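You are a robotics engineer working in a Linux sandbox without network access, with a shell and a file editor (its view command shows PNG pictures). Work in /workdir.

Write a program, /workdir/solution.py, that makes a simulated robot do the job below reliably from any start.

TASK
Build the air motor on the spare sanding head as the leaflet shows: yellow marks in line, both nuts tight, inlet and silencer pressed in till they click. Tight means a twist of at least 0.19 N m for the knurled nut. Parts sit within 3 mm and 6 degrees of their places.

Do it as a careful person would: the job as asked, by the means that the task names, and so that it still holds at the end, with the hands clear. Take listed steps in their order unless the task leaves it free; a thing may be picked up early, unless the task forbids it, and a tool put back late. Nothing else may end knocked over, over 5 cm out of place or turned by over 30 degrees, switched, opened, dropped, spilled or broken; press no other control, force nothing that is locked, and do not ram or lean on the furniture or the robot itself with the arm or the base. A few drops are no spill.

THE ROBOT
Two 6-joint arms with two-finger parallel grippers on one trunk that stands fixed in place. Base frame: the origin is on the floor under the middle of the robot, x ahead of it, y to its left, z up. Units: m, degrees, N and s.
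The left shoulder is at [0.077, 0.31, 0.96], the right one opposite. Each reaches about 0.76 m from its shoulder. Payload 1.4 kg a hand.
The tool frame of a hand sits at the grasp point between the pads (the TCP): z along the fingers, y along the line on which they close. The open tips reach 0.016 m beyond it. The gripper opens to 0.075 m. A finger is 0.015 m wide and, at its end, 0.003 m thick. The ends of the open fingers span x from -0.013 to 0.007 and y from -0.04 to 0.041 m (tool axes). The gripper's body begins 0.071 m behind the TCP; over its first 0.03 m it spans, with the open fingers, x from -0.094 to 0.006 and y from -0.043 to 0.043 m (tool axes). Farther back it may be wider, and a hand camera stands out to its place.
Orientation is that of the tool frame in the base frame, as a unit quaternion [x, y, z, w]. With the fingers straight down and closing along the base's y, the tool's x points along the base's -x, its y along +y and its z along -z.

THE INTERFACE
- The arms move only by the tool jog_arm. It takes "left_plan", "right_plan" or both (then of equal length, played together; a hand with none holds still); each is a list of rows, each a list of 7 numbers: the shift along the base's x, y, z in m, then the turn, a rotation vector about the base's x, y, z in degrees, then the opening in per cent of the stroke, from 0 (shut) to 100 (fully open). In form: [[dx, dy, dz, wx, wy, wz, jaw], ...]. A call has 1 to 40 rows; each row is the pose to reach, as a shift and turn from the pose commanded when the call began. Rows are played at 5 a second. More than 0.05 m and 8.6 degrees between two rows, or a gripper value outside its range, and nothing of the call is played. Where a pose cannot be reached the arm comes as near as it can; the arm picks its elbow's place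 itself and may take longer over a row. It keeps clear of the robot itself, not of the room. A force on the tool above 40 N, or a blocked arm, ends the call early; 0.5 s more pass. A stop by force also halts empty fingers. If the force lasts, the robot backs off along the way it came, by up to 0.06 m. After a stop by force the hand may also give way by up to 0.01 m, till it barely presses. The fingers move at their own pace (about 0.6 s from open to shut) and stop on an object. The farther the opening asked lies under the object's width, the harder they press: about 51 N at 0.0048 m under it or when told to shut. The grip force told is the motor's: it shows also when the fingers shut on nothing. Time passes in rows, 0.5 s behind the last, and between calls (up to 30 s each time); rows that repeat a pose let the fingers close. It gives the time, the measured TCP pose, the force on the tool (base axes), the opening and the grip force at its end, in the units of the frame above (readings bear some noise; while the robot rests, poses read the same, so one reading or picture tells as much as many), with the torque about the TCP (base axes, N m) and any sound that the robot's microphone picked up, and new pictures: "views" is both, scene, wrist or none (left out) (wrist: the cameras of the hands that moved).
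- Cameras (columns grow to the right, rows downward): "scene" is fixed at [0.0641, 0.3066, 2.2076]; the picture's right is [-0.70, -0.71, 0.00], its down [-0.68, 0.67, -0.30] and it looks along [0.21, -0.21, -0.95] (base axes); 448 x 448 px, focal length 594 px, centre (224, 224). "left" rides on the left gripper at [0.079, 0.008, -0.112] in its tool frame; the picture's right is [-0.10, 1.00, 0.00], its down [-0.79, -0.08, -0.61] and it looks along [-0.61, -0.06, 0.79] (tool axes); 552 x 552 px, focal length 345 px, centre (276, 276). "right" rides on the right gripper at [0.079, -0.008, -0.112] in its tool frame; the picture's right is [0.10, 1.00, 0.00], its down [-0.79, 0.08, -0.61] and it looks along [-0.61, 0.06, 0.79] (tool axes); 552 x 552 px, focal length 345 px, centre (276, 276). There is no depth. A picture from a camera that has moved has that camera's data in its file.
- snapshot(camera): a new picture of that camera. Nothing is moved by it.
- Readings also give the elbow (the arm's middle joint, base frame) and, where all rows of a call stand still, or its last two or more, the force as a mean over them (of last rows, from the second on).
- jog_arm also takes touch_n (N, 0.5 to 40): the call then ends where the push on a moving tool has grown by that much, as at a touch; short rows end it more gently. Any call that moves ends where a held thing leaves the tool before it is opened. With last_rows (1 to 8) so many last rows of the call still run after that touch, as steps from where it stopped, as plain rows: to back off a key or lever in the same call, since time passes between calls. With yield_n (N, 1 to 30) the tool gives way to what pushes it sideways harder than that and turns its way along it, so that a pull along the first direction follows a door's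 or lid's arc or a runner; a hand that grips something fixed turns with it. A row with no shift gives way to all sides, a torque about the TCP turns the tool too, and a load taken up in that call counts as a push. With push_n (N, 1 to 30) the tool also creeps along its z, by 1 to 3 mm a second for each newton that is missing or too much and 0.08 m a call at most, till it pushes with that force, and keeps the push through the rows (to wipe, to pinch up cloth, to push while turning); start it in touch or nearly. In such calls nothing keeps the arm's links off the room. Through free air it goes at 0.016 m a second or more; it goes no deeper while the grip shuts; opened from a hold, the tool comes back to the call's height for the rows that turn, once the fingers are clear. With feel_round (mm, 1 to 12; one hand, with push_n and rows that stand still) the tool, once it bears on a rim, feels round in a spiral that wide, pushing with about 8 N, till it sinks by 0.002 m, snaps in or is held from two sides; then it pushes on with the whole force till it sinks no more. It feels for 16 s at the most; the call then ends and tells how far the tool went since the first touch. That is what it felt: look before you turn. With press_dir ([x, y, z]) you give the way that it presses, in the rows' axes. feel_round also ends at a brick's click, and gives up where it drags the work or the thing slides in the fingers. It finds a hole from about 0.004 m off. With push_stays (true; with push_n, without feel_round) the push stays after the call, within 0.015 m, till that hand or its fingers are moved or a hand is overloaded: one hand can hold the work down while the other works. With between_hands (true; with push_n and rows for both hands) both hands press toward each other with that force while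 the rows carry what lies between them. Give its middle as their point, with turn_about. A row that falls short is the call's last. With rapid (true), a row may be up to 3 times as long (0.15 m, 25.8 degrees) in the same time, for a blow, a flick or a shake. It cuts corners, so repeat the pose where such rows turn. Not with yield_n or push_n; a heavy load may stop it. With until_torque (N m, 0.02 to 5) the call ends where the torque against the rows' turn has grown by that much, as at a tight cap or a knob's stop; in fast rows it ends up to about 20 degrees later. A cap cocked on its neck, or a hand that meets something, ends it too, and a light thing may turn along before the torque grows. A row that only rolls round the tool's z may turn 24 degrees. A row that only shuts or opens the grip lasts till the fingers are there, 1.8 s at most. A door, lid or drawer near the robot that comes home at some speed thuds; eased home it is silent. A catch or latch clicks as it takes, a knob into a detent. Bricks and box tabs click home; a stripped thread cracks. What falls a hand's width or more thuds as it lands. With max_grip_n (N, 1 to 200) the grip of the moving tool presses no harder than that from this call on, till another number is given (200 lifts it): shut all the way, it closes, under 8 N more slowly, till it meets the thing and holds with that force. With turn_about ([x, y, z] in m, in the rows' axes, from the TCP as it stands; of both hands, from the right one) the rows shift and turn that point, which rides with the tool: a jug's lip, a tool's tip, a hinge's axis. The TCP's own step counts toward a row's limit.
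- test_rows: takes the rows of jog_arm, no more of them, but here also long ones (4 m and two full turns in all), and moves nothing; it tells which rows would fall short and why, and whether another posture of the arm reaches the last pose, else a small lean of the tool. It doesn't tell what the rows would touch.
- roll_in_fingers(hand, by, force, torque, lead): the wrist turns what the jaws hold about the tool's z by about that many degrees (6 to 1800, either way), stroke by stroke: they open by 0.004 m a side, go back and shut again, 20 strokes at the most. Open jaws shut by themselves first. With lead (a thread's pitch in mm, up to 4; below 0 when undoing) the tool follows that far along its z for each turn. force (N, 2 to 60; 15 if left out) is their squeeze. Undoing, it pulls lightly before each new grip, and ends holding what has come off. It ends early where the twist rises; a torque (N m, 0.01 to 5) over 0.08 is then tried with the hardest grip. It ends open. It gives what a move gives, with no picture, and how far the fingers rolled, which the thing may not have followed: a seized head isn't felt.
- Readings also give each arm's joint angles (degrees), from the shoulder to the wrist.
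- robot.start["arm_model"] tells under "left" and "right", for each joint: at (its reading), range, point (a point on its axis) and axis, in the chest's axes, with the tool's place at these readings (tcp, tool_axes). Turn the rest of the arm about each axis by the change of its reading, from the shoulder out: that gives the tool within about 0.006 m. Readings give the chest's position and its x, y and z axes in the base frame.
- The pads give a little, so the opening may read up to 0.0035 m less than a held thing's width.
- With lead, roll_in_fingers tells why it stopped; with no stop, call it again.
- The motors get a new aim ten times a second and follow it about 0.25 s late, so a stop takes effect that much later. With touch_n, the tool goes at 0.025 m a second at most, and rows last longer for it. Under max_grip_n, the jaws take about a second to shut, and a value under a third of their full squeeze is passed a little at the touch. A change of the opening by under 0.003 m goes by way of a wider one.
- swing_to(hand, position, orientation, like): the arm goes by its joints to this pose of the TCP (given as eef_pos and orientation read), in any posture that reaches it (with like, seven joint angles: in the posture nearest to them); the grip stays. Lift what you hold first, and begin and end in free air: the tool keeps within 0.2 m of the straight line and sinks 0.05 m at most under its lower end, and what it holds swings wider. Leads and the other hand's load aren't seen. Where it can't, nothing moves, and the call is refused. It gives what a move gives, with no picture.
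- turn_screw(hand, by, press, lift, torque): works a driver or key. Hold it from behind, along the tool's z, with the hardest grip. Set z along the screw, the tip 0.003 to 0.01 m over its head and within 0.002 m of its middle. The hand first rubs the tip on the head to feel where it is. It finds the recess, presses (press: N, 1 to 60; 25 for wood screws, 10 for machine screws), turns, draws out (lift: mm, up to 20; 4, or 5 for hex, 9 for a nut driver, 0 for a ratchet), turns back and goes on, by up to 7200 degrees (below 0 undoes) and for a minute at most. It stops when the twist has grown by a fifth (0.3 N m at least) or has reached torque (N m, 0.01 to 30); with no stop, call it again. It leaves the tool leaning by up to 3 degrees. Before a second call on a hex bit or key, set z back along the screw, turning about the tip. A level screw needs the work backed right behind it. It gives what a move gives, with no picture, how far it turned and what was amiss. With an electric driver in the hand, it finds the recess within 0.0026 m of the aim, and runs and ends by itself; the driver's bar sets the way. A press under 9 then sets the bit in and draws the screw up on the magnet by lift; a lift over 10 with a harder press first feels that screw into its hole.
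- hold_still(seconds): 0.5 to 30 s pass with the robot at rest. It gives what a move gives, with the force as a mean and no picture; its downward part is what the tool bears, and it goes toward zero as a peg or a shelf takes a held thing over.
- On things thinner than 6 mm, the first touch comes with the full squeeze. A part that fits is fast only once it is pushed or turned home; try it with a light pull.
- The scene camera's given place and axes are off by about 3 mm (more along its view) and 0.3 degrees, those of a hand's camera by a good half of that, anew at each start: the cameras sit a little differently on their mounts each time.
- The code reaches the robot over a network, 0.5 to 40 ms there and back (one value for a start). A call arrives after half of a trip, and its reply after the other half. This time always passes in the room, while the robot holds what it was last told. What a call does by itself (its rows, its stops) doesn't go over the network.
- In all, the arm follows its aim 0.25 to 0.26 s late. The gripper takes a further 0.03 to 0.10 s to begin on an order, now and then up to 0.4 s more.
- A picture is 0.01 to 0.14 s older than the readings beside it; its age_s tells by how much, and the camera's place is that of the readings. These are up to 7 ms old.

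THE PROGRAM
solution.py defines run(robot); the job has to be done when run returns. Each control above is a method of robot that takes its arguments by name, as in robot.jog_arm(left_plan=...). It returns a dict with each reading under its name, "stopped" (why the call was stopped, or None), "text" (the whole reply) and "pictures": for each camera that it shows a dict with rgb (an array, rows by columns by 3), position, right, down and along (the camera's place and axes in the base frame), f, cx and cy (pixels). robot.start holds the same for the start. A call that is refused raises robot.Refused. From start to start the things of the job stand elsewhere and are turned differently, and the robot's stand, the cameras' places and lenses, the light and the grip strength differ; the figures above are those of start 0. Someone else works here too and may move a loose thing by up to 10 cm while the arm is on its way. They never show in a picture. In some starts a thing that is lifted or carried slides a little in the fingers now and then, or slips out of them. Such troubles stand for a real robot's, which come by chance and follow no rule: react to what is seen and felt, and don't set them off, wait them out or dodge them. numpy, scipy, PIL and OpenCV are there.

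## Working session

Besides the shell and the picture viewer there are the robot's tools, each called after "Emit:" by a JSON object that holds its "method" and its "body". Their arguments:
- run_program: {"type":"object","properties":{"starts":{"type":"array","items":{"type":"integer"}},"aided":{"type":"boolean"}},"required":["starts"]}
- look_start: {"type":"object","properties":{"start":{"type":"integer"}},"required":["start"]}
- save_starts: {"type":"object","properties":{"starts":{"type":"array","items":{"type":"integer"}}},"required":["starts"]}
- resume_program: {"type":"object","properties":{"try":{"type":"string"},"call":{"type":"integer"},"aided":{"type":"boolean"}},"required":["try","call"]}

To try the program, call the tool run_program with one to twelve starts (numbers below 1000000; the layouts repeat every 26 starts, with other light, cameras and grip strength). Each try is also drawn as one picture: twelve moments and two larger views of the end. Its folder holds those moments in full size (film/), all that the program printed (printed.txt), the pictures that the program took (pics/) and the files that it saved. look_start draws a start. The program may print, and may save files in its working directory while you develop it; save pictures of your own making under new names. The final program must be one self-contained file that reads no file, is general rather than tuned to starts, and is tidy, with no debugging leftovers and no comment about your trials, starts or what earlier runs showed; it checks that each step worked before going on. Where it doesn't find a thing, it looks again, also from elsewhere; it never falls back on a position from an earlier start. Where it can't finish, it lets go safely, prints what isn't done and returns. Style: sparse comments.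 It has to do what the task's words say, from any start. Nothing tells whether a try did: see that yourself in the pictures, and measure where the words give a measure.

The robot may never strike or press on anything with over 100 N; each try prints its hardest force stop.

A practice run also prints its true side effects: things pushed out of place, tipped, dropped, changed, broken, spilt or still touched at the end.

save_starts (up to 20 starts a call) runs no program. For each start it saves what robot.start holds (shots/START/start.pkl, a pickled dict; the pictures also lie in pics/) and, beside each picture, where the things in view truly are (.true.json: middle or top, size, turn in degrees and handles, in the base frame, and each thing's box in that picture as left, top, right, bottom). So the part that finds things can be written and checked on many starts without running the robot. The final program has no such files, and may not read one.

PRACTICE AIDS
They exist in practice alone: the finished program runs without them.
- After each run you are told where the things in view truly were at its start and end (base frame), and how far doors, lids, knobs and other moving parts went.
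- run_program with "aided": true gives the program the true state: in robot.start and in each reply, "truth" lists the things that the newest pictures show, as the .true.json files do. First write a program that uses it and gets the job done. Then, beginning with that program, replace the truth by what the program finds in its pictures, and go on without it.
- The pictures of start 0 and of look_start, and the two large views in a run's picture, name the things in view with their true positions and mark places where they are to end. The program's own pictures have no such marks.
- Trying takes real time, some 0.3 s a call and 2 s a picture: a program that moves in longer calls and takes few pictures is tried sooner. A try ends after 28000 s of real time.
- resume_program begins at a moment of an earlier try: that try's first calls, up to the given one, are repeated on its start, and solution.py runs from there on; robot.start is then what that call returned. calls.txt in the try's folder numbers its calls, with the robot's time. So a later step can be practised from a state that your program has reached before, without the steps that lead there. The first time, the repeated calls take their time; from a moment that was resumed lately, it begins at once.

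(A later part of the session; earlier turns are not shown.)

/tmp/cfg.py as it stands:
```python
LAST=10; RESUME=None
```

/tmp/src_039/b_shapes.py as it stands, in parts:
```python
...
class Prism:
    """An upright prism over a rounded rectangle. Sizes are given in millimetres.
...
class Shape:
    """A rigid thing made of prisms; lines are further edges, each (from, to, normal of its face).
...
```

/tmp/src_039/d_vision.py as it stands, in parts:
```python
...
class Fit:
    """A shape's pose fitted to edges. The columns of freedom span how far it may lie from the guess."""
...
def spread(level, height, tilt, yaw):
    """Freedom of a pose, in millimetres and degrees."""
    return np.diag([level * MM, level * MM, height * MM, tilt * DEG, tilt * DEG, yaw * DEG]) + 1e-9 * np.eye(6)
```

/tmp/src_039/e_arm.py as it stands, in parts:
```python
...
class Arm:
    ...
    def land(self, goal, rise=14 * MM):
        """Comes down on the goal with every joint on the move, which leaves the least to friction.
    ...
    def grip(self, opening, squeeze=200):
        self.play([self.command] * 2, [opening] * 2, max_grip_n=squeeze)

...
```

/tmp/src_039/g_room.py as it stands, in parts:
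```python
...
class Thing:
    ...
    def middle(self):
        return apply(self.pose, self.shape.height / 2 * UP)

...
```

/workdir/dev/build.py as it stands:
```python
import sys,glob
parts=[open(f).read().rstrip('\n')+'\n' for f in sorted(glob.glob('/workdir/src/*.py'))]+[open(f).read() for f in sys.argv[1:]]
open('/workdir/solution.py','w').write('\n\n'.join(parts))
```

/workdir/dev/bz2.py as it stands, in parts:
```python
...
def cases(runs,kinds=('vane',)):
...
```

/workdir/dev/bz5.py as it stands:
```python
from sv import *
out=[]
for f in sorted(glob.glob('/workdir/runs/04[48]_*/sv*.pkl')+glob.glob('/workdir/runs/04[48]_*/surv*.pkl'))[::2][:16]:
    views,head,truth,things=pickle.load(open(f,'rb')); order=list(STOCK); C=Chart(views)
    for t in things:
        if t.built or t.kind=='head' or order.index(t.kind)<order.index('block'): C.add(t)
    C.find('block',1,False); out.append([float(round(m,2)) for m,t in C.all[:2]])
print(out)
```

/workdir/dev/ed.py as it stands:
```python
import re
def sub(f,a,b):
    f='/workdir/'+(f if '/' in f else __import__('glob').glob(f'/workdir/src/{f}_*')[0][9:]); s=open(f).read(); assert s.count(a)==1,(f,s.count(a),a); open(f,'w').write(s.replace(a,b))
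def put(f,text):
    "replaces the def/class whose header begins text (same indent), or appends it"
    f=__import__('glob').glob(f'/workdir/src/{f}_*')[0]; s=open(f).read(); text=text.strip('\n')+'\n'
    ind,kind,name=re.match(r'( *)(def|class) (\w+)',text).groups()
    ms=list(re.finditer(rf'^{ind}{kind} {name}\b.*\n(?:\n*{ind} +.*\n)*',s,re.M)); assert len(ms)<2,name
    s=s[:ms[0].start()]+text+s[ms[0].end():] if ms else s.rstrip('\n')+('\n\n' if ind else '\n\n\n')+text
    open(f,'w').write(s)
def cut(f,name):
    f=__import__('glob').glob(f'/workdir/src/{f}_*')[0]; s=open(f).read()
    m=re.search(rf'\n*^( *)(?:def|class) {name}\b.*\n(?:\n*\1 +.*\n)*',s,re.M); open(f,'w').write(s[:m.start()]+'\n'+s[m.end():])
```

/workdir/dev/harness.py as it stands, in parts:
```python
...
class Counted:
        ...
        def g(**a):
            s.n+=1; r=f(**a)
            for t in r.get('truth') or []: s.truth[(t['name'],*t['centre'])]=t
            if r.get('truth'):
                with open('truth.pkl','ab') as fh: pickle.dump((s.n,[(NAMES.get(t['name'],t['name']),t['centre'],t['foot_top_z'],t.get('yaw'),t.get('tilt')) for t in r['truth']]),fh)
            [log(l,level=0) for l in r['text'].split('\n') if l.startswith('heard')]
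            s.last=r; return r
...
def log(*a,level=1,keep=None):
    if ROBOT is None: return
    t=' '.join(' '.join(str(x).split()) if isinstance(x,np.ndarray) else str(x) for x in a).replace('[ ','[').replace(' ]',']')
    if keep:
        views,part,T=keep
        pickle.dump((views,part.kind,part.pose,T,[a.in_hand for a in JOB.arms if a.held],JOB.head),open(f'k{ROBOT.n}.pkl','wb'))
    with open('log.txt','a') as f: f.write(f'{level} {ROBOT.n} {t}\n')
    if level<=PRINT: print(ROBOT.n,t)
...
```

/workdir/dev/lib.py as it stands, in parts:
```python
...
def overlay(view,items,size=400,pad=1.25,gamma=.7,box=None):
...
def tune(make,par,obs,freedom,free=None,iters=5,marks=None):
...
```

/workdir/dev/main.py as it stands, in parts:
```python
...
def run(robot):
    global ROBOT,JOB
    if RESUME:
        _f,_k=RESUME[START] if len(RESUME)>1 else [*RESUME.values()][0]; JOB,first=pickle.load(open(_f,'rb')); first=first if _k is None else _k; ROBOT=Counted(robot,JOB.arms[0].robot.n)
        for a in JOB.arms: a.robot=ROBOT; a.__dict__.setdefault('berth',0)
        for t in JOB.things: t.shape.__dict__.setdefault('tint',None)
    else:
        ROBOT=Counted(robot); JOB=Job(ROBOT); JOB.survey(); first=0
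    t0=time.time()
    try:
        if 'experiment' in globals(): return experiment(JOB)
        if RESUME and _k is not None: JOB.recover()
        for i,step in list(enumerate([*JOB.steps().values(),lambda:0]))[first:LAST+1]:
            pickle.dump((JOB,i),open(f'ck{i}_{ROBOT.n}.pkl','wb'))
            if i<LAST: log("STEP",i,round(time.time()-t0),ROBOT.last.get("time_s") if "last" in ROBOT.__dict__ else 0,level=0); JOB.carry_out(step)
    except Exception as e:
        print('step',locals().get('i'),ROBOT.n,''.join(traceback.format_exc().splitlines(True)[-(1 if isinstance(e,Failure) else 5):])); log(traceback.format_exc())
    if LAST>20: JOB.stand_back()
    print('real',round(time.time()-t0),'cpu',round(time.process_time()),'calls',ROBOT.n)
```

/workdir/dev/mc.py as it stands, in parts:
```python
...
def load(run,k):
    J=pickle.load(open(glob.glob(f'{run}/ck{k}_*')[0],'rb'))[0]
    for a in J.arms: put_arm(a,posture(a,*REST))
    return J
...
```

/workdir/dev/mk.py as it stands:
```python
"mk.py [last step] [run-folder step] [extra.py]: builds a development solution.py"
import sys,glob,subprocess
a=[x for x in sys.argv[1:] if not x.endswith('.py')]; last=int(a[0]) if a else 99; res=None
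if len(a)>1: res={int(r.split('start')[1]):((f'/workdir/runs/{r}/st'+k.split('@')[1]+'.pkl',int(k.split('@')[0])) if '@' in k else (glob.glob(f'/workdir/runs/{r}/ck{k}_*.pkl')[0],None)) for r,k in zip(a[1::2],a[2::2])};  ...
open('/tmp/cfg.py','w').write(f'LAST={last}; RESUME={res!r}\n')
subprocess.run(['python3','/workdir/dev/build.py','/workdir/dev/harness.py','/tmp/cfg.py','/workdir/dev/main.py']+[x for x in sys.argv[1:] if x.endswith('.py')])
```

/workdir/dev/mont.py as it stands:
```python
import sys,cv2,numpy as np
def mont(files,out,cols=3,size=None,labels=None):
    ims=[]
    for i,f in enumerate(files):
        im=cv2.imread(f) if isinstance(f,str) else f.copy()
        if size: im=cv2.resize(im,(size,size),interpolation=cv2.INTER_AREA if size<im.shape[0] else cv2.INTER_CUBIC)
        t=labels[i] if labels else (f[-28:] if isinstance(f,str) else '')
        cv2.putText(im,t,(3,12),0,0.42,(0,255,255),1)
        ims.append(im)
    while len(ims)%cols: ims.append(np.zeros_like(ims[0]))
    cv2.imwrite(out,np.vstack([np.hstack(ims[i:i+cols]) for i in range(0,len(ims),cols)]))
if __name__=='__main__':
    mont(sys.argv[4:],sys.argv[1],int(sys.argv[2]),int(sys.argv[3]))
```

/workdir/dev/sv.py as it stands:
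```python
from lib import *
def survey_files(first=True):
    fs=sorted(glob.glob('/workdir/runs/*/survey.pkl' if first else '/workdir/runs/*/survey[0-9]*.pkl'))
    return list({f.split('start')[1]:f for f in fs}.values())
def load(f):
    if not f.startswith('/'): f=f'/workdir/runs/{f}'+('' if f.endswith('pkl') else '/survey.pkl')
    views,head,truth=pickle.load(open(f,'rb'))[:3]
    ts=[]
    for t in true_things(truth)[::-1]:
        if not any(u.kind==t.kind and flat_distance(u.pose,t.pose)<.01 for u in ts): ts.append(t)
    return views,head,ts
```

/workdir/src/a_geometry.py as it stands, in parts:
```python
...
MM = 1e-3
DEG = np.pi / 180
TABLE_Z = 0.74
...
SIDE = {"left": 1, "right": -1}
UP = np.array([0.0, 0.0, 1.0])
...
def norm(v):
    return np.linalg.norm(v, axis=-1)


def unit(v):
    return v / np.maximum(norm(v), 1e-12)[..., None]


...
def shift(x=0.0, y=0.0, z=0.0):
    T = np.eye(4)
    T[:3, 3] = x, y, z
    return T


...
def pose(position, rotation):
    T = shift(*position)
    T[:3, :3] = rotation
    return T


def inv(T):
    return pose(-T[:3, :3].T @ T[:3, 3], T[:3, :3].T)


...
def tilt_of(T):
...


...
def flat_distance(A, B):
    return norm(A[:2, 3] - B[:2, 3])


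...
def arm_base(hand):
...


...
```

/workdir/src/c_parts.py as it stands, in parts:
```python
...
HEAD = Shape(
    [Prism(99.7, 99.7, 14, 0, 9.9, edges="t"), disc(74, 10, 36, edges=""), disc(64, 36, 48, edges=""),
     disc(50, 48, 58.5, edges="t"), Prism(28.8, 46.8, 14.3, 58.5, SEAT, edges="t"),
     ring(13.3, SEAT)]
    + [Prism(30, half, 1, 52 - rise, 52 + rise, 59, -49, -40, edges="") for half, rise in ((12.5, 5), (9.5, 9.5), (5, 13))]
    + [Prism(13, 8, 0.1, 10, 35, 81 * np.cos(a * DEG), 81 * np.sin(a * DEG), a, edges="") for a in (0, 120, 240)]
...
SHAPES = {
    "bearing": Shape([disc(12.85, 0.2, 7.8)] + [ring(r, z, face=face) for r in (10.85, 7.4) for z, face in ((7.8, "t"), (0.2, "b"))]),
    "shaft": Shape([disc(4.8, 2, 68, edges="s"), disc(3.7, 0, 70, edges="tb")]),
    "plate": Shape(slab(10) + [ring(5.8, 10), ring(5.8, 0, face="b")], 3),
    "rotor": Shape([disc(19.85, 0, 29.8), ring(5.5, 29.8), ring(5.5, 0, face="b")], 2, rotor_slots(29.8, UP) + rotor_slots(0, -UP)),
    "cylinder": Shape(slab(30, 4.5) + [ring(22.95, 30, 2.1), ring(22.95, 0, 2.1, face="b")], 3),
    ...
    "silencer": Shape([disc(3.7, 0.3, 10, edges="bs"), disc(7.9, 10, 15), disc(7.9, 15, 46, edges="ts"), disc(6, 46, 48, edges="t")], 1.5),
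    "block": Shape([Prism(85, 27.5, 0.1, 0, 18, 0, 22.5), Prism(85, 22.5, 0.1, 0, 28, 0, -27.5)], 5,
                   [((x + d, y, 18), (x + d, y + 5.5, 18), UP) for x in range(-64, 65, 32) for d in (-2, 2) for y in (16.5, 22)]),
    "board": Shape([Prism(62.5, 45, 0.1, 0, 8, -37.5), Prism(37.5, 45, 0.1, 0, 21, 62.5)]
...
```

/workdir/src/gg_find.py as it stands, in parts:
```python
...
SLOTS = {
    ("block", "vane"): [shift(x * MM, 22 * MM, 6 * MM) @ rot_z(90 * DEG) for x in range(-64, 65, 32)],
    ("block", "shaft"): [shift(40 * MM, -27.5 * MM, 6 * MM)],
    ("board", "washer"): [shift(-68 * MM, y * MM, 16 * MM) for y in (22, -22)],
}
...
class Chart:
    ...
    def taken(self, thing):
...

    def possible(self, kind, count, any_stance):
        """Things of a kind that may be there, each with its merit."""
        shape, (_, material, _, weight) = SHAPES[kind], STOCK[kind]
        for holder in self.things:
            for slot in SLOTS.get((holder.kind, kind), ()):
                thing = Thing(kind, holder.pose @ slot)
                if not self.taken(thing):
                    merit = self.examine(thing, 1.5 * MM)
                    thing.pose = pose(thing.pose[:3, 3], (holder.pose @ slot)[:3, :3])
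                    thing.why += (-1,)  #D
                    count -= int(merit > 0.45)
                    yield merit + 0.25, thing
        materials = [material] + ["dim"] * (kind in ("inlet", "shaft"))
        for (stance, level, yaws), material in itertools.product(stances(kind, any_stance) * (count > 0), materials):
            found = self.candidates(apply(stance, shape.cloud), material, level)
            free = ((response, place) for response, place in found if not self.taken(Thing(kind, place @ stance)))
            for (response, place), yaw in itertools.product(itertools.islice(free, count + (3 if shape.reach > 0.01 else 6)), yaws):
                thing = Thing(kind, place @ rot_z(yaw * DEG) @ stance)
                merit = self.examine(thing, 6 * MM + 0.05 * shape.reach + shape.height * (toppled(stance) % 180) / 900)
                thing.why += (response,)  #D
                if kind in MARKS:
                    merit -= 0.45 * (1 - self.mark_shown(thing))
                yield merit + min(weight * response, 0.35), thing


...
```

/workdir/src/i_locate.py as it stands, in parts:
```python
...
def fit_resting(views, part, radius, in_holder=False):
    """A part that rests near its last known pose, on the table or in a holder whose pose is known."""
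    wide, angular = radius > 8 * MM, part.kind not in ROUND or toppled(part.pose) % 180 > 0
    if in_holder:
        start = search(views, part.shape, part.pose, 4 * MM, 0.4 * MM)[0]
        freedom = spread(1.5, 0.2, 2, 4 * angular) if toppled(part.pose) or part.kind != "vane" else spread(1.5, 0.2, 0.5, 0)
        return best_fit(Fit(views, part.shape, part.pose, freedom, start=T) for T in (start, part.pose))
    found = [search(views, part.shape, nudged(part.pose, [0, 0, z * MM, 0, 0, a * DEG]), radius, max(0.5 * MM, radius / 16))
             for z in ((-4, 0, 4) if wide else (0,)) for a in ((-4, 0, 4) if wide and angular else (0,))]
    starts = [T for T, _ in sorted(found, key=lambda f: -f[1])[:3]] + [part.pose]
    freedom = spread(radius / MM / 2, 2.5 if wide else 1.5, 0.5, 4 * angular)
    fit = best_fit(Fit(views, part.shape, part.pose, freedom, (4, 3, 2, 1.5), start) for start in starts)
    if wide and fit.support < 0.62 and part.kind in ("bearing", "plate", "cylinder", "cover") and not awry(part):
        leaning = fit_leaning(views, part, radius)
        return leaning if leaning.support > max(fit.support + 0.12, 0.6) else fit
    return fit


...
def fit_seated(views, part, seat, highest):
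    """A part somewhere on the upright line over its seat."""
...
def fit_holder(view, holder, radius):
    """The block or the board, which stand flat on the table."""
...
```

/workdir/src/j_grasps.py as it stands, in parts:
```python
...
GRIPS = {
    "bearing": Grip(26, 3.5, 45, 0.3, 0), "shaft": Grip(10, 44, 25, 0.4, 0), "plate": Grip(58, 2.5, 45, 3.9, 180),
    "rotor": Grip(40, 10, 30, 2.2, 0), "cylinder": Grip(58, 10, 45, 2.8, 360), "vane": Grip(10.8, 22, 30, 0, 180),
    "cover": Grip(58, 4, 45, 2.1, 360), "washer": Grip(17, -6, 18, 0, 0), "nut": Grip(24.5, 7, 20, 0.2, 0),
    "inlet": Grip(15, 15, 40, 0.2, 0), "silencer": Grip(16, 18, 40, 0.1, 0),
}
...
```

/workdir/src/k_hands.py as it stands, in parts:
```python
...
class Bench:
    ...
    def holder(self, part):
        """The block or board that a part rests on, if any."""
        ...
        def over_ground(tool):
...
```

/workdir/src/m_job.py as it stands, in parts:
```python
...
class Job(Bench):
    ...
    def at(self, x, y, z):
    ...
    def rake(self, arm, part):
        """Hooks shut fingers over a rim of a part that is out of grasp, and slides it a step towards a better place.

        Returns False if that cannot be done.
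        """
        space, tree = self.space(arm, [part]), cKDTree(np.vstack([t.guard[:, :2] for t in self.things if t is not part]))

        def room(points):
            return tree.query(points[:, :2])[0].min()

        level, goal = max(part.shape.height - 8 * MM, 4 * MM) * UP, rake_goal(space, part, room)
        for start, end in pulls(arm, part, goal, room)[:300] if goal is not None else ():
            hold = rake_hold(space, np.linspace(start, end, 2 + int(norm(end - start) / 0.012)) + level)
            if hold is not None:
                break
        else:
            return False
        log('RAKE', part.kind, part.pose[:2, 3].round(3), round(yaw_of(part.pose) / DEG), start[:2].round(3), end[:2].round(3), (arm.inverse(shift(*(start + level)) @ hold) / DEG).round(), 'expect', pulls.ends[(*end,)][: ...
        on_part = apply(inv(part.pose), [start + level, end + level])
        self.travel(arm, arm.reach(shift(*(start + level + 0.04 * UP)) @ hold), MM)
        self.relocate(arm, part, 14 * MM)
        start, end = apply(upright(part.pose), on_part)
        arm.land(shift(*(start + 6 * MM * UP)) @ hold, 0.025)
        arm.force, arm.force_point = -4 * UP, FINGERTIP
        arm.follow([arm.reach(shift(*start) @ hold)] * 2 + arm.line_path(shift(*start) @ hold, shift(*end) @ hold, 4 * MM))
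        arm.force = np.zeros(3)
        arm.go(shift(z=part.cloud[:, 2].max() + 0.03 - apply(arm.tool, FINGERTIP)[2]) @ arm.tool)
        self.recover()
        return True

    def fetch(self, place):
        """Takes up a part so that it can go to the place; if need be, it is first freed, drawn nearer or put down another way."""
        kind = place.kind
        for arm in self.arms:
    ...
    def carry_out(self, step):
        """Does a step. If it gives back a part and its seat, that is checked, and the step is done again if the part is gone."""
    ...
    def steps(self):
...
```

```bash
cd /workdir/dev; cat > bz6.py <<'E'
from bz2 import *
ims=[]
for kinds in (('vane',),('shaft',)):
  C=cases(['050','048','044'],kinds); S=[]
  for d,n,k,v,h,p in C:
    f=fit_holder(v,h if k==1 else Thing(h.kind,g.pose),14*MM if k==1 else 4*MM); g=f
    q=Thing(p.kind,f.pose@inv(h.pose)@p.pose)
    q.pose[:3,3]=min((f.pose@s for s in SLOTS[h.kind,p.kind]),key=lambda T:flat_distance(T,q.pose))[:3,3]
    S.append((norm((q.pose-p.pose)[:3,3])/MM,d,n,k,v,h,p,f,q))
  for e,d,n,k,v,h,p,f,q in sorted(S,key=lambda s:-s[0])[:3]:
    print(d,n,k,((q.pose-p.pose)[:3,3]/MM).round(1),round(f.support,2),(f.pose[2,3]-TABLE_Z)/MM,(h.pose[2,3]-TABLE_Z)/MM,tilt_of(f.pose)/DEG)
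    ims.append(overlay(v,[(h.shape,f.pose),(q.shape,q.pose),(h.shape,h.pose)],480,box=(276,140,170)))
cv2.imwrite('/workdir/view/a.png',np.vstack([np.hstack(ims[:3]),np.hstack(ims[3:])]))
E
python3 bz6.py
```

```text
044_start140 212 3 [10.1  1.2 -4.8] 0.79 0.8148731090201755 4.8688244573645845 1.6247780714006181
044_start140 210 2 [ 7.7  0.6 -5.3] 0.79 0.5603638115360132 5.950337647957826 1.2390264796592243
044_start140 208 1 [ 6.1 -0.7 -6. ] 0.67 0.7545719223528424 4.80109833407516 0.7845018015074965
044_start140 91 1 [ 6.   1.1 -8.8] 0.63 -3.8420758054503734 -6.772360450213455e-12 0.21013290842066626
044_start148 93 2 [-5.2 -0.4  2.9] 0.65 1.0203709687636175 -1.528459246392444 1.3513649445165927
044_start148 95 3 [-4.9 -1.2  3. ] 0.65 0.8369360538024173 -1.1845369541390038 1.4134309456405896
```

View /workdir/view/a.png

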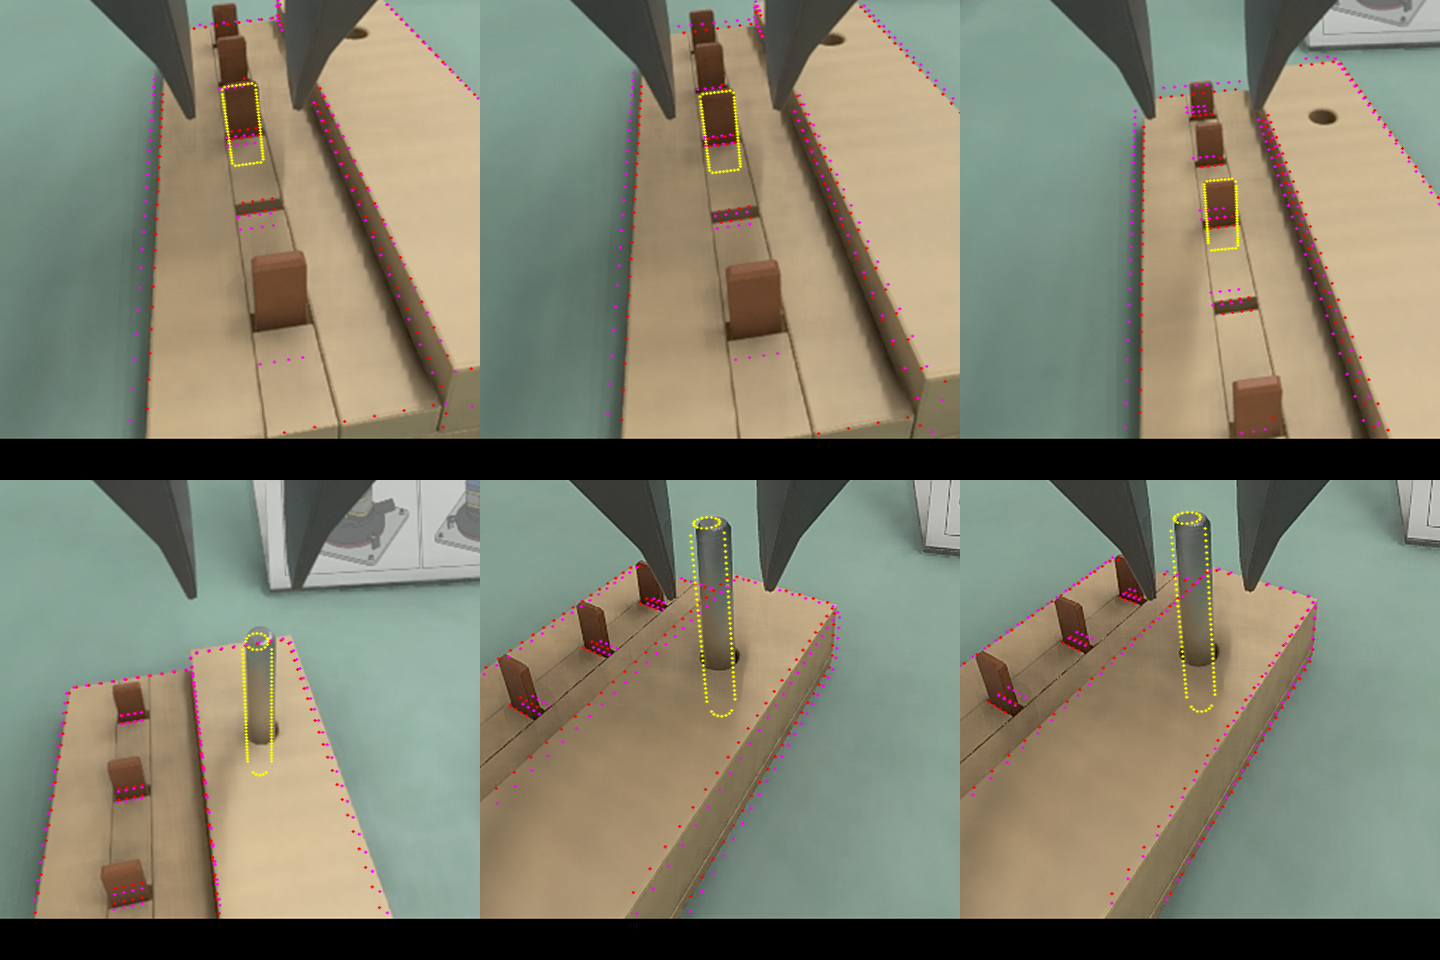

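```bash
cd /workdir/dev; cat > bz7.py <<'E'
from bz2 import *
C=[c for c in cases(['050','048','044'],('shaft',)) if c[2]<=2][::2]+[c for c in cases(['048','044_start14'],('vane',)) if c[2]<=2][::7]
def make(w=2,top=18,high=28,L=85,a=-50,b=-5,c=50):
    lines=[((x+d,y,top),(x+d,y+5.5,top),UP) for x in range(-64,65,32) for d in (-w,w) for y in (16.5,22)]
    return Shape([Prism(L,(c-b)/2, 0.1, 0, top, 0,(b+c)/2), Prism(L,(b-a)/2, 0.1, 0, high, 0,(a+b)/2)], 5.07,lines)
for top in (12,14,15,16,18):
    sh=make(top=top); F=[fit_holder(v,Thing('block',h.pose,sh),7*MM) for d,n,k,v,h,p in C]
    print(top,len(C),np.percentile([f.support for f in F],[0,50,100]).round(2),np.mean([f.pose[2,3]-TABLE_Z for f in F]).round(4),np.std([f.pose[2,3] for f in F]).round(4))
    if top==15: obs=[[[c[3]],f.pose] for c,f in zip(C,F)]
tune(make,dict(w=2,top=15,high=28,L=85,a=-50,b=-5,c=50),obs,spread(2,2,.5,1),iters=6)
E
python3 bz7.py
```

```text
12 29 [0.57 0.7  0.83] 0.003 0.0012
14 29 [0.63 0.73 0.86] 0.0021 0.001
15 29 [0.62 0.71 0.81] 0.0022 0.0009
16 29 [0.62 0.73 0.83] 0.0022 0.001
18 29 [0.56 0.67 0.86] 0.0009 0.0015
{'w': 2.01, 'top': 14.98, 'high': 27.12, 'L': 84.88, 'a': -51.84, 'b': -6.04, 'c': 47.89} support [0.34 0.61]
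```

```bash
cd /workdir/dev; grep -h -A12 '"vane block"' ../shots/*/pics/*scene.true.json | head -30 | tr -d ' \n' | cut -c1-400; echo; python3 - <<'E'
import re
s=open('bz7.py').read().split('for top in')[0]
exec(s)
par=dict(w=2,top=16,high=28,L=85,a=-50,b=-5,c=50)
sh=make(**par); P=[fit_holder(v,Thing('block',h.pose,sh),7*MM).pose for d,n,k,v,h,p in C]
ims=[overlay(c[3],[(sh,T)],640,box=(276,130,150)) for c,T in [*zip(C,P)][1:22:6]]
cv2.imwrite('/workdir/view/a.png',np.vstack([np.hstack(ims[:2]),np.hstack(ims[2:])]))
E
```

```text
(no output)
```

View /workdir/view/a.png

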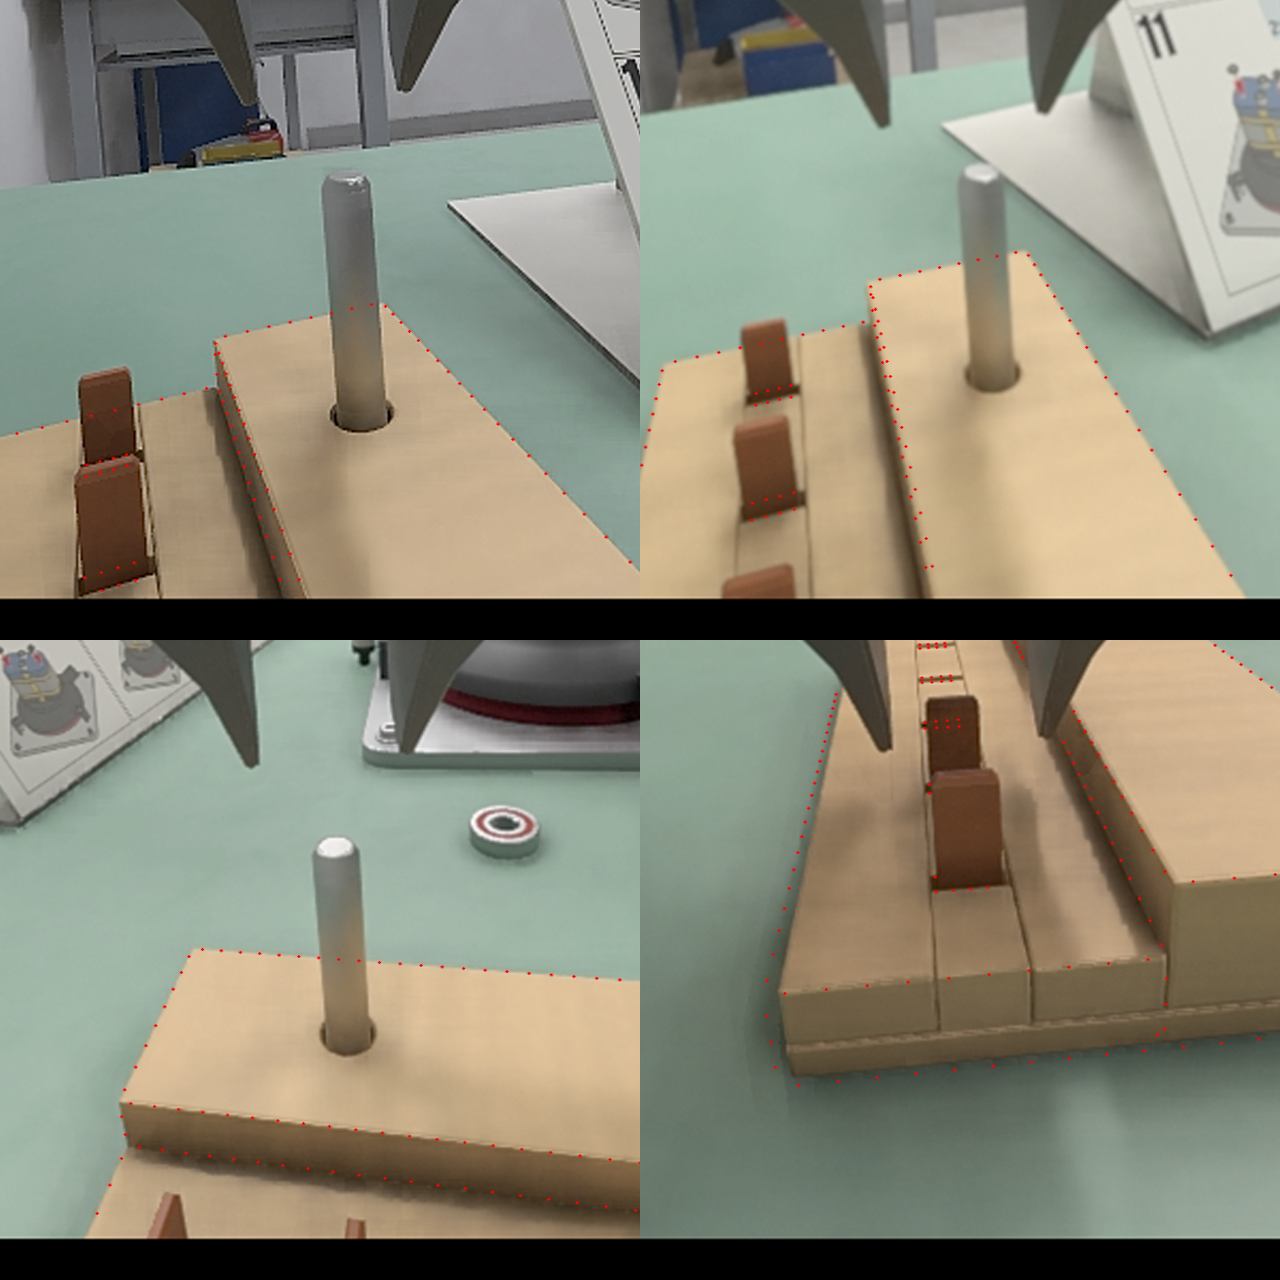

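```bash
cd /workdir/dev; f=$(ls ../shots/*/pics/*true.json ../start0/pics/*true.json 2>/dev/null | head -20); grep -h -o '"name": "vane block"[^}]*' $f | head -2; timeout 550 python3 - <<'E'
s=open('bz7.py').read().split('for top in')[0]
exec(s)
par=dict(w=2,top=15,high=28,L=85,a=-50,b=-5.5,c=48)
def full(par):
    sh=make(**par); return [fit_holder(v,Thing('block',h.pose,sh),7*MM) for d,n,k,v,h,p in C]
def quick(par,F):
    sh=make(**par); return [Fit([c[3]],sh,f.pose,spread(2,2,.5,1),(6,4,3,2,1.5)) for c,f in zip(C,F)]
sc=lambda F:np.mean([f.support for f in F])
for step in (1,1,.5):
    F=full(par); best=sc(quick(par,F)); print(par,round(sc(F),3),np.mean([f.pose[2,3]-TABLE_Z for f in F]).round(4),np.std([f.pose[2,3] for f in F]).round(4),flush=True)
    for k in ('a','b','c','top','high','L'):
        for d in (step,-step):
            moved=False
            while True:
                q={**par,k:par[k]+d}; G=quick(q,F)
                if sc(G)<=best: break
                par,best,F,moved=q,sc(G),G,True
            if moved: break
print(par,best)
E
```

```text
{'w': 2, 'top': 15, 'high': 28, 'L': 85, 'a': -50, 'b': -5.5, 'c': 48} 0.78 0.0037 0.001
{'w': 2, 'top': 16, 'high': 28, 'L': 85, 'a': -51, 'b': -5.5, 'c': 48} 0.835 0.0022 0.0008
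{'w': 2, 'top': 16, 'high': 28, 'L': 85, 'a': -51, 'b': -5.5, 'c': 48} 0.835 0.0022 0.0008
{'w': 2, 'top': 15.5, 'high': 27.5, 'L': 85, 'a': -51, 'b': -5.5, 'c': 48} 0.8350285930543717
```

```bash
cd /workdir/dev; python3 - <<'E'
from ed import *
sub('c','''Shape([Prism(85, 27.5, 0.1, 0, 18, 0, 22.5), Prism(85, 22.5, 0.1, 0, 28, 0, -27.5)], 5,''','''Shape([Prism(85, 26.75, 0.1, 0, 16, 0, 21.25), Prism(85, 22.75, 0.1, 0, 28, 0, -28.25)], 5,''')
sub('c','''((x + d, y, 18), (x + d, y + 5.5, 18), UP)''','''((x + d, y, 16), (x + d, y + 5.5, 16), UP)''')
E
cat > bz4.py <<'E'
from bz2 import *
for kinds in (('vane',),('shaft',)):
  C=cases(['050','048','044'],kinds); J=[]; ims=[]; S=[]
  for d,n,k,v,h,p in C:
    f=fit_holder(v,h if k==1 else Thing(h.kind,g.pose),14*MM if k==1 else 4*MM)
    q=Thing(p.kind,min((f.pose@s for s in SLOTS[h.kind,p.kind]),key=lambda T:flat_distance(T,p.pose)))
    v.screens=v.screens+[(h.shape,f.pose)]; r=fit_resting([v],q,4*MM,True); r2=Fit([v],q.shape,q.pose,spread(.3,3,.5,0),start=r.pose)
    S.append((f.support,r.support,*((inv(f.pose)@(r.pose-q.pose))[:2,3]/MM),(r2.pose-q.pose)[2,3]/MM,(f.pose[2,3]-TABLE_Z)/MM))
    if k>1:
        j=((f.pose-g.pose)@inv(h.pose)@p.pose)[:3,3]/MM; J.append(norm(j))
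        if norm(j)>3.5: print(d,n,k,j.round(1),round(g.support,2),round(f.support,2),g.count,f.count)
    if d.endswith('184') and n>390: print(n,((r.pose-p.pose)[:3,3]/MM).round(1),r.support)
    g=f
  print(kinds,len(C),np.percentile(J,[50,90,100]).round(1),np.percentile(S,[0,10,50,90,100],axis=0).round(2).T)
E
python3 bz4.py; python3 bz5.py
```

```text
395 [ 2.7 -0.2 -1.4] 0.5531757764699983
397 [ 3.7  0.1 -0.8] 0.3917131069593313
399 [ 4.2 -0.  -1. ] 0.5743821917510614
('vane',) 255 [0.7 1.4 2.1] [[ 0.65  0.73  0.81  0.9   0.97]
 [ 0.31  0.47  0.72  0.89  0.98]
 [-2.54 -1.56 -0.8   0.44  1.9 ]
 [-2.09 -1.74 -1.52 -1.22 -0.95]
 [-1.61 -1.2  -0.66  0.18  1.39]
 [-0.34  0.94  1.92  3.23  4.03]]
('shaft',) 52 [0.8 1.3 2.5] [[ 0.7   0.75  0.81  0.87  0.88]
 [ 0.77  0.87  0.92  0.97  0.98]
 [-1.22 -0.48 -0.16  0.34  0.64]
 [-0.97 -0.76 -0.67 -0.2   0.05]
 [-0.27 -0.15  0.11  0.4   0.56]
 [ 0.25  1.11  1.87  2.86  3.18]]
[[1.04, 0.67], [0.47, 0.36], [1.03, 0.65], [1.02, 0.63], [0.6, 0.38], [0.97, 0.54], [0.66, 0.32], [0.63, 0.36], [1.06, 0.6], [0.38, 0.37], [0.52, 0.45], [1.08, 0.64], [1.08, 0.62], [1.09, 0.63], [1.0, 0.63], [1.09, 0.65]]
```

```bash
cd /workdir/dev; grep -n '"block"' ../src/*.py | cut -c1-200; python3 - <<'E'
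from ed import *
sub('c','''0, 16, 0, 21.25), Prism(85, 22.75, 0.1, 0, 28, 0, -28.25)]''','''0, 16, 0, 22.75), Prism(85, 22.75, 0.1, 0, 28, 0, -26.75)]''')
sub('gg','-27.5 * MM','-26.75 * MM')
E
```

```text
../src/c_parts.py:45:    "block": Shape([Prism(85, 26.75, 0.1, 0, 16, 0, 21.25), Prism(85, 22.75, 0.1, 0, 28, 0, -28.25)], 5,
../src/gg_find.py:14:    "leaflet": (1, "metal", 0, 0.6), "block": (1, "wood", 17, 0.4), "board": (1, "wood", 7, 0.4),
../src/gg_find.py:21:    ("block", "vane"): [shift(x * MM, 22 * MM, 6 * MM) @ rot_z(90 * DEG) for x in range(-64, 65, 32)],
../src/gg_find.py:22:    ("block", "shaft"): [shift(40 * MM, -27.5 * MM, 6 * MM)],
../src/gg_find.py:29:GUESSES = {"rotor": (0, 18, 36, 54), **dict.fromkeys(("block", "board", "cylinder", "cover"), (0, 180))}
../src/k_hands.py:71:            if thing.kind in ("block", "board") and thing is not part and part.pose[2, 3] > thing.pose[2, 3] + 3 * MM:
../src/m_job.py:331:        side = -1 if any(t.kind == "block" and t.pose[1, 3] < self.head[1, 3] for t in self.things) else 1
```

```bash
cd /workdir/dev; python3 - <<'E'
from ed import *
sub('gg','"block": (1, "wood", 17, 0.4)','"block": (1, "wood", 15, 0.4)')
sub('k','''        arm.force = np.zeros(3)
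        log('  width',''','''        arm.force = np.zeros(3)
        if arm.width < 0.5 * width and over_ground(arm.tool) > 0.012:
            log('  reach farther', level=-1)  #D
            arm.grip(grasp.opening)
            part.pose = shift(*(5 * MM * unit(sight))) @ part.pose
            arm.land(part.pose @ hold)
            arm.grip(0, grip.squeeze)
        log('  width',''')
E
python3 bz4.py; python3 bz5.py; sed -n '/^def screens/,/^def /p' ../src/g_room.py; cat mc.py | head -5; sed -n 84,108p ../runs/049_start185/calls.txt
```

```text
395 [ 2.8 -0.2 -1.4] 0.6037168700884028
397 [ 4.1 -0.3 -0.8] 0.5121951219512195
399 [ 4.4 -0.1 -1. ] 0.5853658536585366
('vane',) 255 [0.6 1.4 2. ] [[ 0.61  0.72  0.8   0.89  0.97]
 [ 0.3   0.46  0.73  0.9   0.98]
 [-2.18 -1.42 -0.63  0.52  2.25]
 [-0.79 -0.33 -0.11  0.16  0.5 ]
 [-1.77 -1.26 -0.72  0.13  1.69]
 [-0.32  0.91  1.93  3.22  4.07]]
('shaft',) 52 [0.8 1.3 2.4] [[ 0.71  0.75  0.81  0.86  0.9 ]
 [ 0.76  0.86  0.92  0.97  1.  ]
 [-1.04 -0.32 -0.1   0.3   0.46]
 [-0.3  -0.12  0.02  0.25  0.42]
 [-0.49 -0.17  0.11  0.54  0.8 ]
 [ 0.26  1.18  1.89  2.83  3.15]]
[[1.13, 0.5], [0.95, 0.5], [1.15, 0.57], [1.15, 0.55], [1.08, 0.54], [1.04, 0.5], [1.12, 0.54], [1.14, 0.54], [1.18, 0.56], [1.16, 0.6], [1.21, 0.62], [1.17, 0.59], [1.17, 0.58], [1.18, 0.55], [1.09, 0.54], [1.18, 0.57]]
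def screens(view, subject, things):
    """The shapes and poses of the things that may hide the subject in a view."""
    eye = view.camera[:3, 3]
    line = eye + np.linspace(0.1, 1, 20)[:, None] * (subject.middle - eye)
    return [(t.shape, t.pose) for t in things if t is not subject and t.kind != "leaflet"
            and norm(line - t.middle).min() < t.shape.reach + t.shape.height / 2 + subject.shape.reach + 0.02]
"mc.py seed count [kinds]: dry runs of fetch for dropped parts"
from dry import *
import lib
def load(run,k):
    J=pickle.load(open(glob.glob(f'{run}/ck{k}_*')[0],'rb'))[0]
84 146.0 s jog_arm
85 149.5 s jog_arm
86 151.1 s jog_arm
87 151.1 s snapshot
88 152.6 s jog_arm
89 152.6 s snapshot
90 154.1 s jog_arm
91 154.1 s snapshot
92 155.8 s jog_arm
93 155.8 s snapshot
94 158.0 s jog_arm
95 158.0 s snapshot
96 159.5 s jog_arm
97 159.5 s snapshot
98 161.0 s jog_arm
99 161.0 s snapshot
100 162.6 s jog_arm
101 162.6 s snapshot
102 164.9 s jog_arm
103 166.4 s jog_arm
104 166.4 s snapshot
105 167.9 s jog_arm
106 167.9 s snapshot
107 169.4 s jog_arm
108 169.4 s snapshot
```

```bash
cd /workdir/dev; python3 - <<'E'
from ed import *
sub('gg','''thing.pose = pose(thing.pose[:3, 3], (holder.pose @ slot)[:3, :3])''','''thing.pose = holder.pose @ slot''')
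sub('i','''else spread(1.5, 0.2, 0.5, 0)''','''else spread(0.5, 0.5, 0.5, 0)''')
E
sed -i "s/        for t in JOB.things: t.shape.__dict__.setdefault('tint',None)/        for t in JOB.things: t.shape=SHAPES.get(t.kind,HEAD)/" main.py
cat > /tmp/exp_uw.py <<'E'
def experiment(J):
    J.under_way=True; log('STEP',0,0,0,level=0); pickle.dump((J,0),open(f'ck0_{ROBOT.n}.pkl','wb'))
    print([(t.kind,t.middle.round(3)) for t in J.things if t.kind=='bearing'])
    for s in [*J.steps().values()][:2]: J.carry_out(s)
E
python3 mk.py 2 /tmp/exp_uw.py; sed -n 74,86p ../runs/049_start185/calls.txt
```

```text
74 121.8 s snapshot
75 123.4 s jog_arm
76 125.3 s jog_arm
77 128.6 s jog_arm
78 133.0 s jog_arm
79 136.4 s jog_arm
80 137.1 s swing_to
81 137.8 s swing_to
82 139.9 s jog_arm
83 142.8 s jog_arm
84 146.0 s jog_arm
85 149.5 s jog_arm
86 151.1 s jog_arm
```

Emit:
{"method": "resume_program", "body": {"try": "049_start185", "call": 85, "aided": true}}

```text
start 185: the program ran to its end; ended at 841 s after 335 calls; force stops 0; side effects: none; picture: runs/051_start185/film.png
truly, at the start (base frame, m): ball bearing middle [0.498, 0.162, 0.744], turned 65.0 degrees; ball bearing middle [0.556, -0.207, 0.744], turned -94.0 degrees; motor shaft middle [0.664, 0.241, 0.781], turned -82.0 degrees; end plate middle [0.405, 0.126, 0.745], turned -114.0 degrees; end plate middle [0.473, -0.215, 0.745], turned -91.0 degrees; rotor middle [0.573, 0.377, 0.755], turned -25.0 degrees; motor cylinder middle [0.593, 0.135, 0.755], turned 180.0 degrees; vane middle [0.554, 0.275, 0.761], turned -82.0 degrees; vane middle [0.68, 0.293, 0.761], turned -82.0 degrees; motor cover middle [0.348, -0.068, 0.754], turned -82.0 degrees; washer middle [0.507, -0.315, 0.757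], turned -109.0 degrees; washer middle [0.492, -0.357, 0.757], turned -109.0 degrees; knurled nut middle [0.406, -0.387, 0.749], turned 95.0 degrees; knurled nut middle [0.38, -0.177, 0.749], turned -142.0 degrees; air inlet middle [0.356, -0.356, 0.762], turned -98.0 degrees; silencer middle [0.571, -0.485, 0.764], turned -113.0 degrees
truly, at the end (base frame, m): ball bearing middle [0.482, 0.102, 0.744], turned 75.0 degrees; ball bearing middle [0.54, -0.052, 0.806], turned -131.0 degrees; motor shaft middle [0.54, -0.052, 0.833], turned -74.0 degrees; end plate middle [0.405, 0.126, 0.745], turned -114.0 degrees; end plate middle [0.473, -0.215, 0.745], turned -91.0 degrees; rotor middle [0.573, 0.377, 0.755], turned -25.0 degrees; motor cylinder middle [0.593, 0.135, 0.755], turned 180.0 degrees; vane middle [0.649, 0.288, 0.761], turned -82.0 degrees; vane middle [0.68, 0.293, 0.761], turned -82.0 degrees; motor cover middle [0.348, -0.068, 0.754], turned -82.0 degrees; washer middle [0.492, -0.357, 0.757], turned -109.0 degrees; knurled nut middle [0.406, -0.387, 0.749], turned 95.0 degrees; knurled nut middle [0.38, -0.177, 0.749], turned -142.0 degrees; air inlet middle [0.356, -0.356, 0.762], turned -98.0 degrees; silencer middle [0.571, -0.485, 0.764], turned -113.0 degrees; leaflet middle [0.764, -0.052, 0.873], turned -91.0 degrees
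[('bearing', array([0.497, 0.162, 0.744])), ('bearing', array([0.88 , 0.013, 0.744]))]
the bearing did not go in; trying again
the bearing did not go in; trying again
```

```bash
cd /workdir/dev; ./lg 051_start185 0 400 1 | cut -c1-150 | grep -v "pick miss"
```

```text
68 STOCK missing [] [('bearing', .67, 0)]
68 STEP 0 0 0
68 FETCH bearing [.497 .162 .74] right 1.43 pitch 45
75 width 24.0 3.5 41.9
82 engage [1.3 -1.4 -8.6 .2 -.5 0] .4
85 engage [0 -.6 -.4 -.1 .1 0] .4
89 engage [.1 -.5 -.5 -.4 0 0] .4
93 engage [-1. -1.2 -.5 -.5 .3 0] .4
97 engage [.3 -.8 -.4 -.3 .3 0] .4
103 engage [-.8 1.1 -8.6 .5 0 0] .4
106 engage [1.2 -1.3 -.4 .2 .4 0] .4
110 engage [-.3 .8 -.4 -.3 -.3 0] .4
114 engage [-.3 -1. -.5 -.1 .3 0] .4
118 engage [-.3 -1.8 -.4 .2 .3 0] .4
124 engage [-.5 2.2 -7.4 .6 -.5 0] .4
127 engage [0 -2. -.5 0 .6 0] .4
131 engage [0 .6 -.5 -.4 -.1 0] .4
135 engage [-1. -1.4 -.3 -.3 -.1 0] .4
139 engage [.5 -.4 -.5 -.5 .4 0] .4
143 engage [.7 -1.7 -.4 0 .3 0] .4
144 TROUBLE the bearing did not go in
153 engage [-.1 .6 -5.5 .6 -.3 0] .5
156 engage [.5 -.7 -.6 .3 .3 0] .5
160 engage [-1.6 -.7 -.6 -.7 .5 0] .5
164 engage [-1.2 -1.3 -.3 -.4 0 0] .5
168 engage [1.1 1.3 -.4 -.4 .3 0] .4
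176 engage [1.1 .9 -5.5 .5 -.5 0] .6
179 engage [.5 -.2 -.5 .1 .4 0] .5
183 engage [-1.3 -1.2 -.3 -.5 .1 0] .5
187 engage [-1. .6 -.3 -.4 .2 0] .5
191 engage [-.1 -1.7 -.3 -.1 .2 0] .5
197 engage [0 -.2 -7.7 .4 -.7 0] .5
200 engage [-.5 -1.1 -.5 .2 .6 0] .6
204 engage [-1.5 -.8 -.5 -.7 .5 0] .5
208 engage [.1 -.8 -.3 -.1 .2 0] .5
212 engage [.4 1.3 -.4 -.7 .2 0] .5
216 engage [-.6 -1.2 -.3 -.1 .2 0] .5
217 TROUBLE the bearing did not go in
262 STOCK missing ['bearing'] []
312 STOCK missing [] []
314 inspect [-.4 .3 .3 0 -.9 0] .77 185
314 FETCH shaft [.661 .242 .746] left 1.77 pitch 50
321 width 8.9 44.3 26.9
327 engage [-3.4 .7 -10.8 -.4 -1. 0] .3
330 engage [.8 -.4 9.8 .3 -.3 0] .4
335 inspect [-.2 -.1 .8 0 -.4 0] .8 148
```

```bash
cd /workdir/dev; cat > fp.py <<'E'
"support of fit_seated when the part is absent / present"
from lib import *
P={1:('shaft',0,58,12),2:('plate',0,70,81),3:('rotor',0,80,48),4:('cylinder',0,80,71),10:('plate',0,110,41),11:('bearing',0,120,8),12:('cover',0,120,31),13:('washer',36,136,15),14:('washer',-36,136,15),15:('nut',36,145.5,5.5),17:('nut',-36,145.5,5.5)}
R=collections.defaultdict(list); Q=collections.defaultdict(list)
for d in sorted(glob.glob('/workdir/runs/048_*')+glob.glob('/workdir/runs/044_*')[:4]):
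    last={}
    for l in open(d+'/log.txt'):
        if ' STEP ' in l: st=int(l.split()[3])
        if ' inspect ' in l: last[st]=int(l.split()[1]); Q[st].append(float(l.split()[-2]))
    J=pickle.load(open(glob.glob(d+'/ck1_*')[0],'rb'))[0]
    for k,(kind,y,z,e) in P.items():
        views,kd,_,T,_,_=pickle.load(open(f'{d}/k{last[k-1]}.pkl','rb'))
        for v in views: v.screens=v.screens+[(SHAPES[kd],shift(z=-1.2*MM)@T)]
        seat=J.at(0,y,z); R[k].append(round(fit_seated(views,Thing(kind,seat),seat,e*MM).support,2))
    views=pickle.load(open(sorted(glob.glob(d+'/sv*.pkl')+glob.glob(d+'/surv*.pkl'))[0],'rb'))[0]; seat=J.at(0,0,62); out=[]
    for v in sorted(views,key=lambda v:norm(v.camera[:3,3]-seat[:3,3]))[:4]:
        v.screens=[(HEAD,shift(z=-1.2*MM)@J.head)]; f=fit_seated([v],Thing('bearing',seat),seat,8*MM); out.append(round(f.support,2))
    R[0].append(max(out))
for k in sorted(R): print(k,P.get(k,'b')[0],np.array(R[k]),'present',np.percentile(Q[k],[0,10,50]).round(2))
E
python3 fp.py
```

```text
0 b [0.61 0.36 0.54 0.45 0.64 0.85 0.84 0.65] present [0.75 0.76 0.8 ]
1 shaft [0.12 0.25 0.36 0.19 0.12 0.18 0.14 0.18] present [0.81 0.83 0.86]
2 plate [0.38 0.39 0.4  0.4  0.38 0.4  0.3  0.35] present [0.82 0.88 0.93]
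3 rotor [0.2  0.18 0.21 0.16 0.2  0.16 0.18 0.22] present [0.7  0.75 0.78]
4 cylinder [0.3  0.25 0.34 0.38 0.27 0.34 0.22 0.29] present [0.82 0.83 0.87]
10 plate [0.38 0.42 0.4  0.36 0.35 0.43 0.35 0.4 ] present [0.8  0.81 0.88]
11 bearing [0.2  0.26 0.26 0.26 0.3  0.21 0.26 0.27] present [0.73 0.76 0.82]
12 cover [0.32 0.3  0.32 0.36 0.27 0.23 0.29 0.32] present [0.64 0.7  0.77]
13 washer [0.52 0.4  0.32 0.43 0.33 0.38 0.26 0.34] present [0.72 0.82 0.92]
14 washer [0.36 0.32 0.32 0.44 0.35 0.39 0.34 0.39] present [0.71 0.78 0.88]
15 nut [0.28 0.21 0.19 0.34 0.22 0.21 0.31 0.38] present [0.64 0.71 0.82]
17 nut [0.18 0.27 0.32 0.19 0.15 0.1  0.24 0.31] present [0.68 0.7  0.78]
```

```bash
cd /workdir/dev; python3 - <<'E'
from ed import *
sub('gg','''            free = ((response, place) for response, place in found if not self.taken(Thing(kind, place @ stance)))
''','''            found = [f for f in found if kind not in GRIPS or min(norm((f[1][:3, 3] - arm_base(hand))[:2]) for hand in SIDE) < 0.8]
            free = ((response, place) for response, place in found if not self.taken(Thing(kind, place @ stance)))
''')
E
grep -n "def arm_base" -A3 ../src/a_geometry.py; head -3 ../runs/051_start185/calls.txt; wc -l ../runs/051_start185/calls.txt; sed -n 150,156p ../runs/051_start185/calls.txt
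cat > /tmp/exp_uw.py <<'E'
def experiment(J):
    J.things=[t for t in J.things if t.kind!='bearing' or t.middle[0]<.8]
    J.under_way=True; log('STEP',0,0,0,level=0)
    for s in [*J.steps().values()][:1]: J.carry_out(s)
E
python3 mk.py 2 051_start185 0 /tmp/exp_uw.py
```

```text
131:def arm_base(hand):
132-    return np.array([0.06, 0.3 * SIDE[hand], 0.96])
133-
134-
1 1.1 s swing_to
2 2.3 s swing_to
3 3.8 s jog_arm
420 ../runs/051_start185/calls.txt
150 224.5 s snapshot
151 226.9 s jog_arm
152 226.9 s snapshot
153 231.6 s jog_arm
154 267.7 s jog_arm
155 267.7 s snapshot
156 270.1 s jog_arm
('/workdir/runs/051_start185/ck0_68.pkl', None)
```

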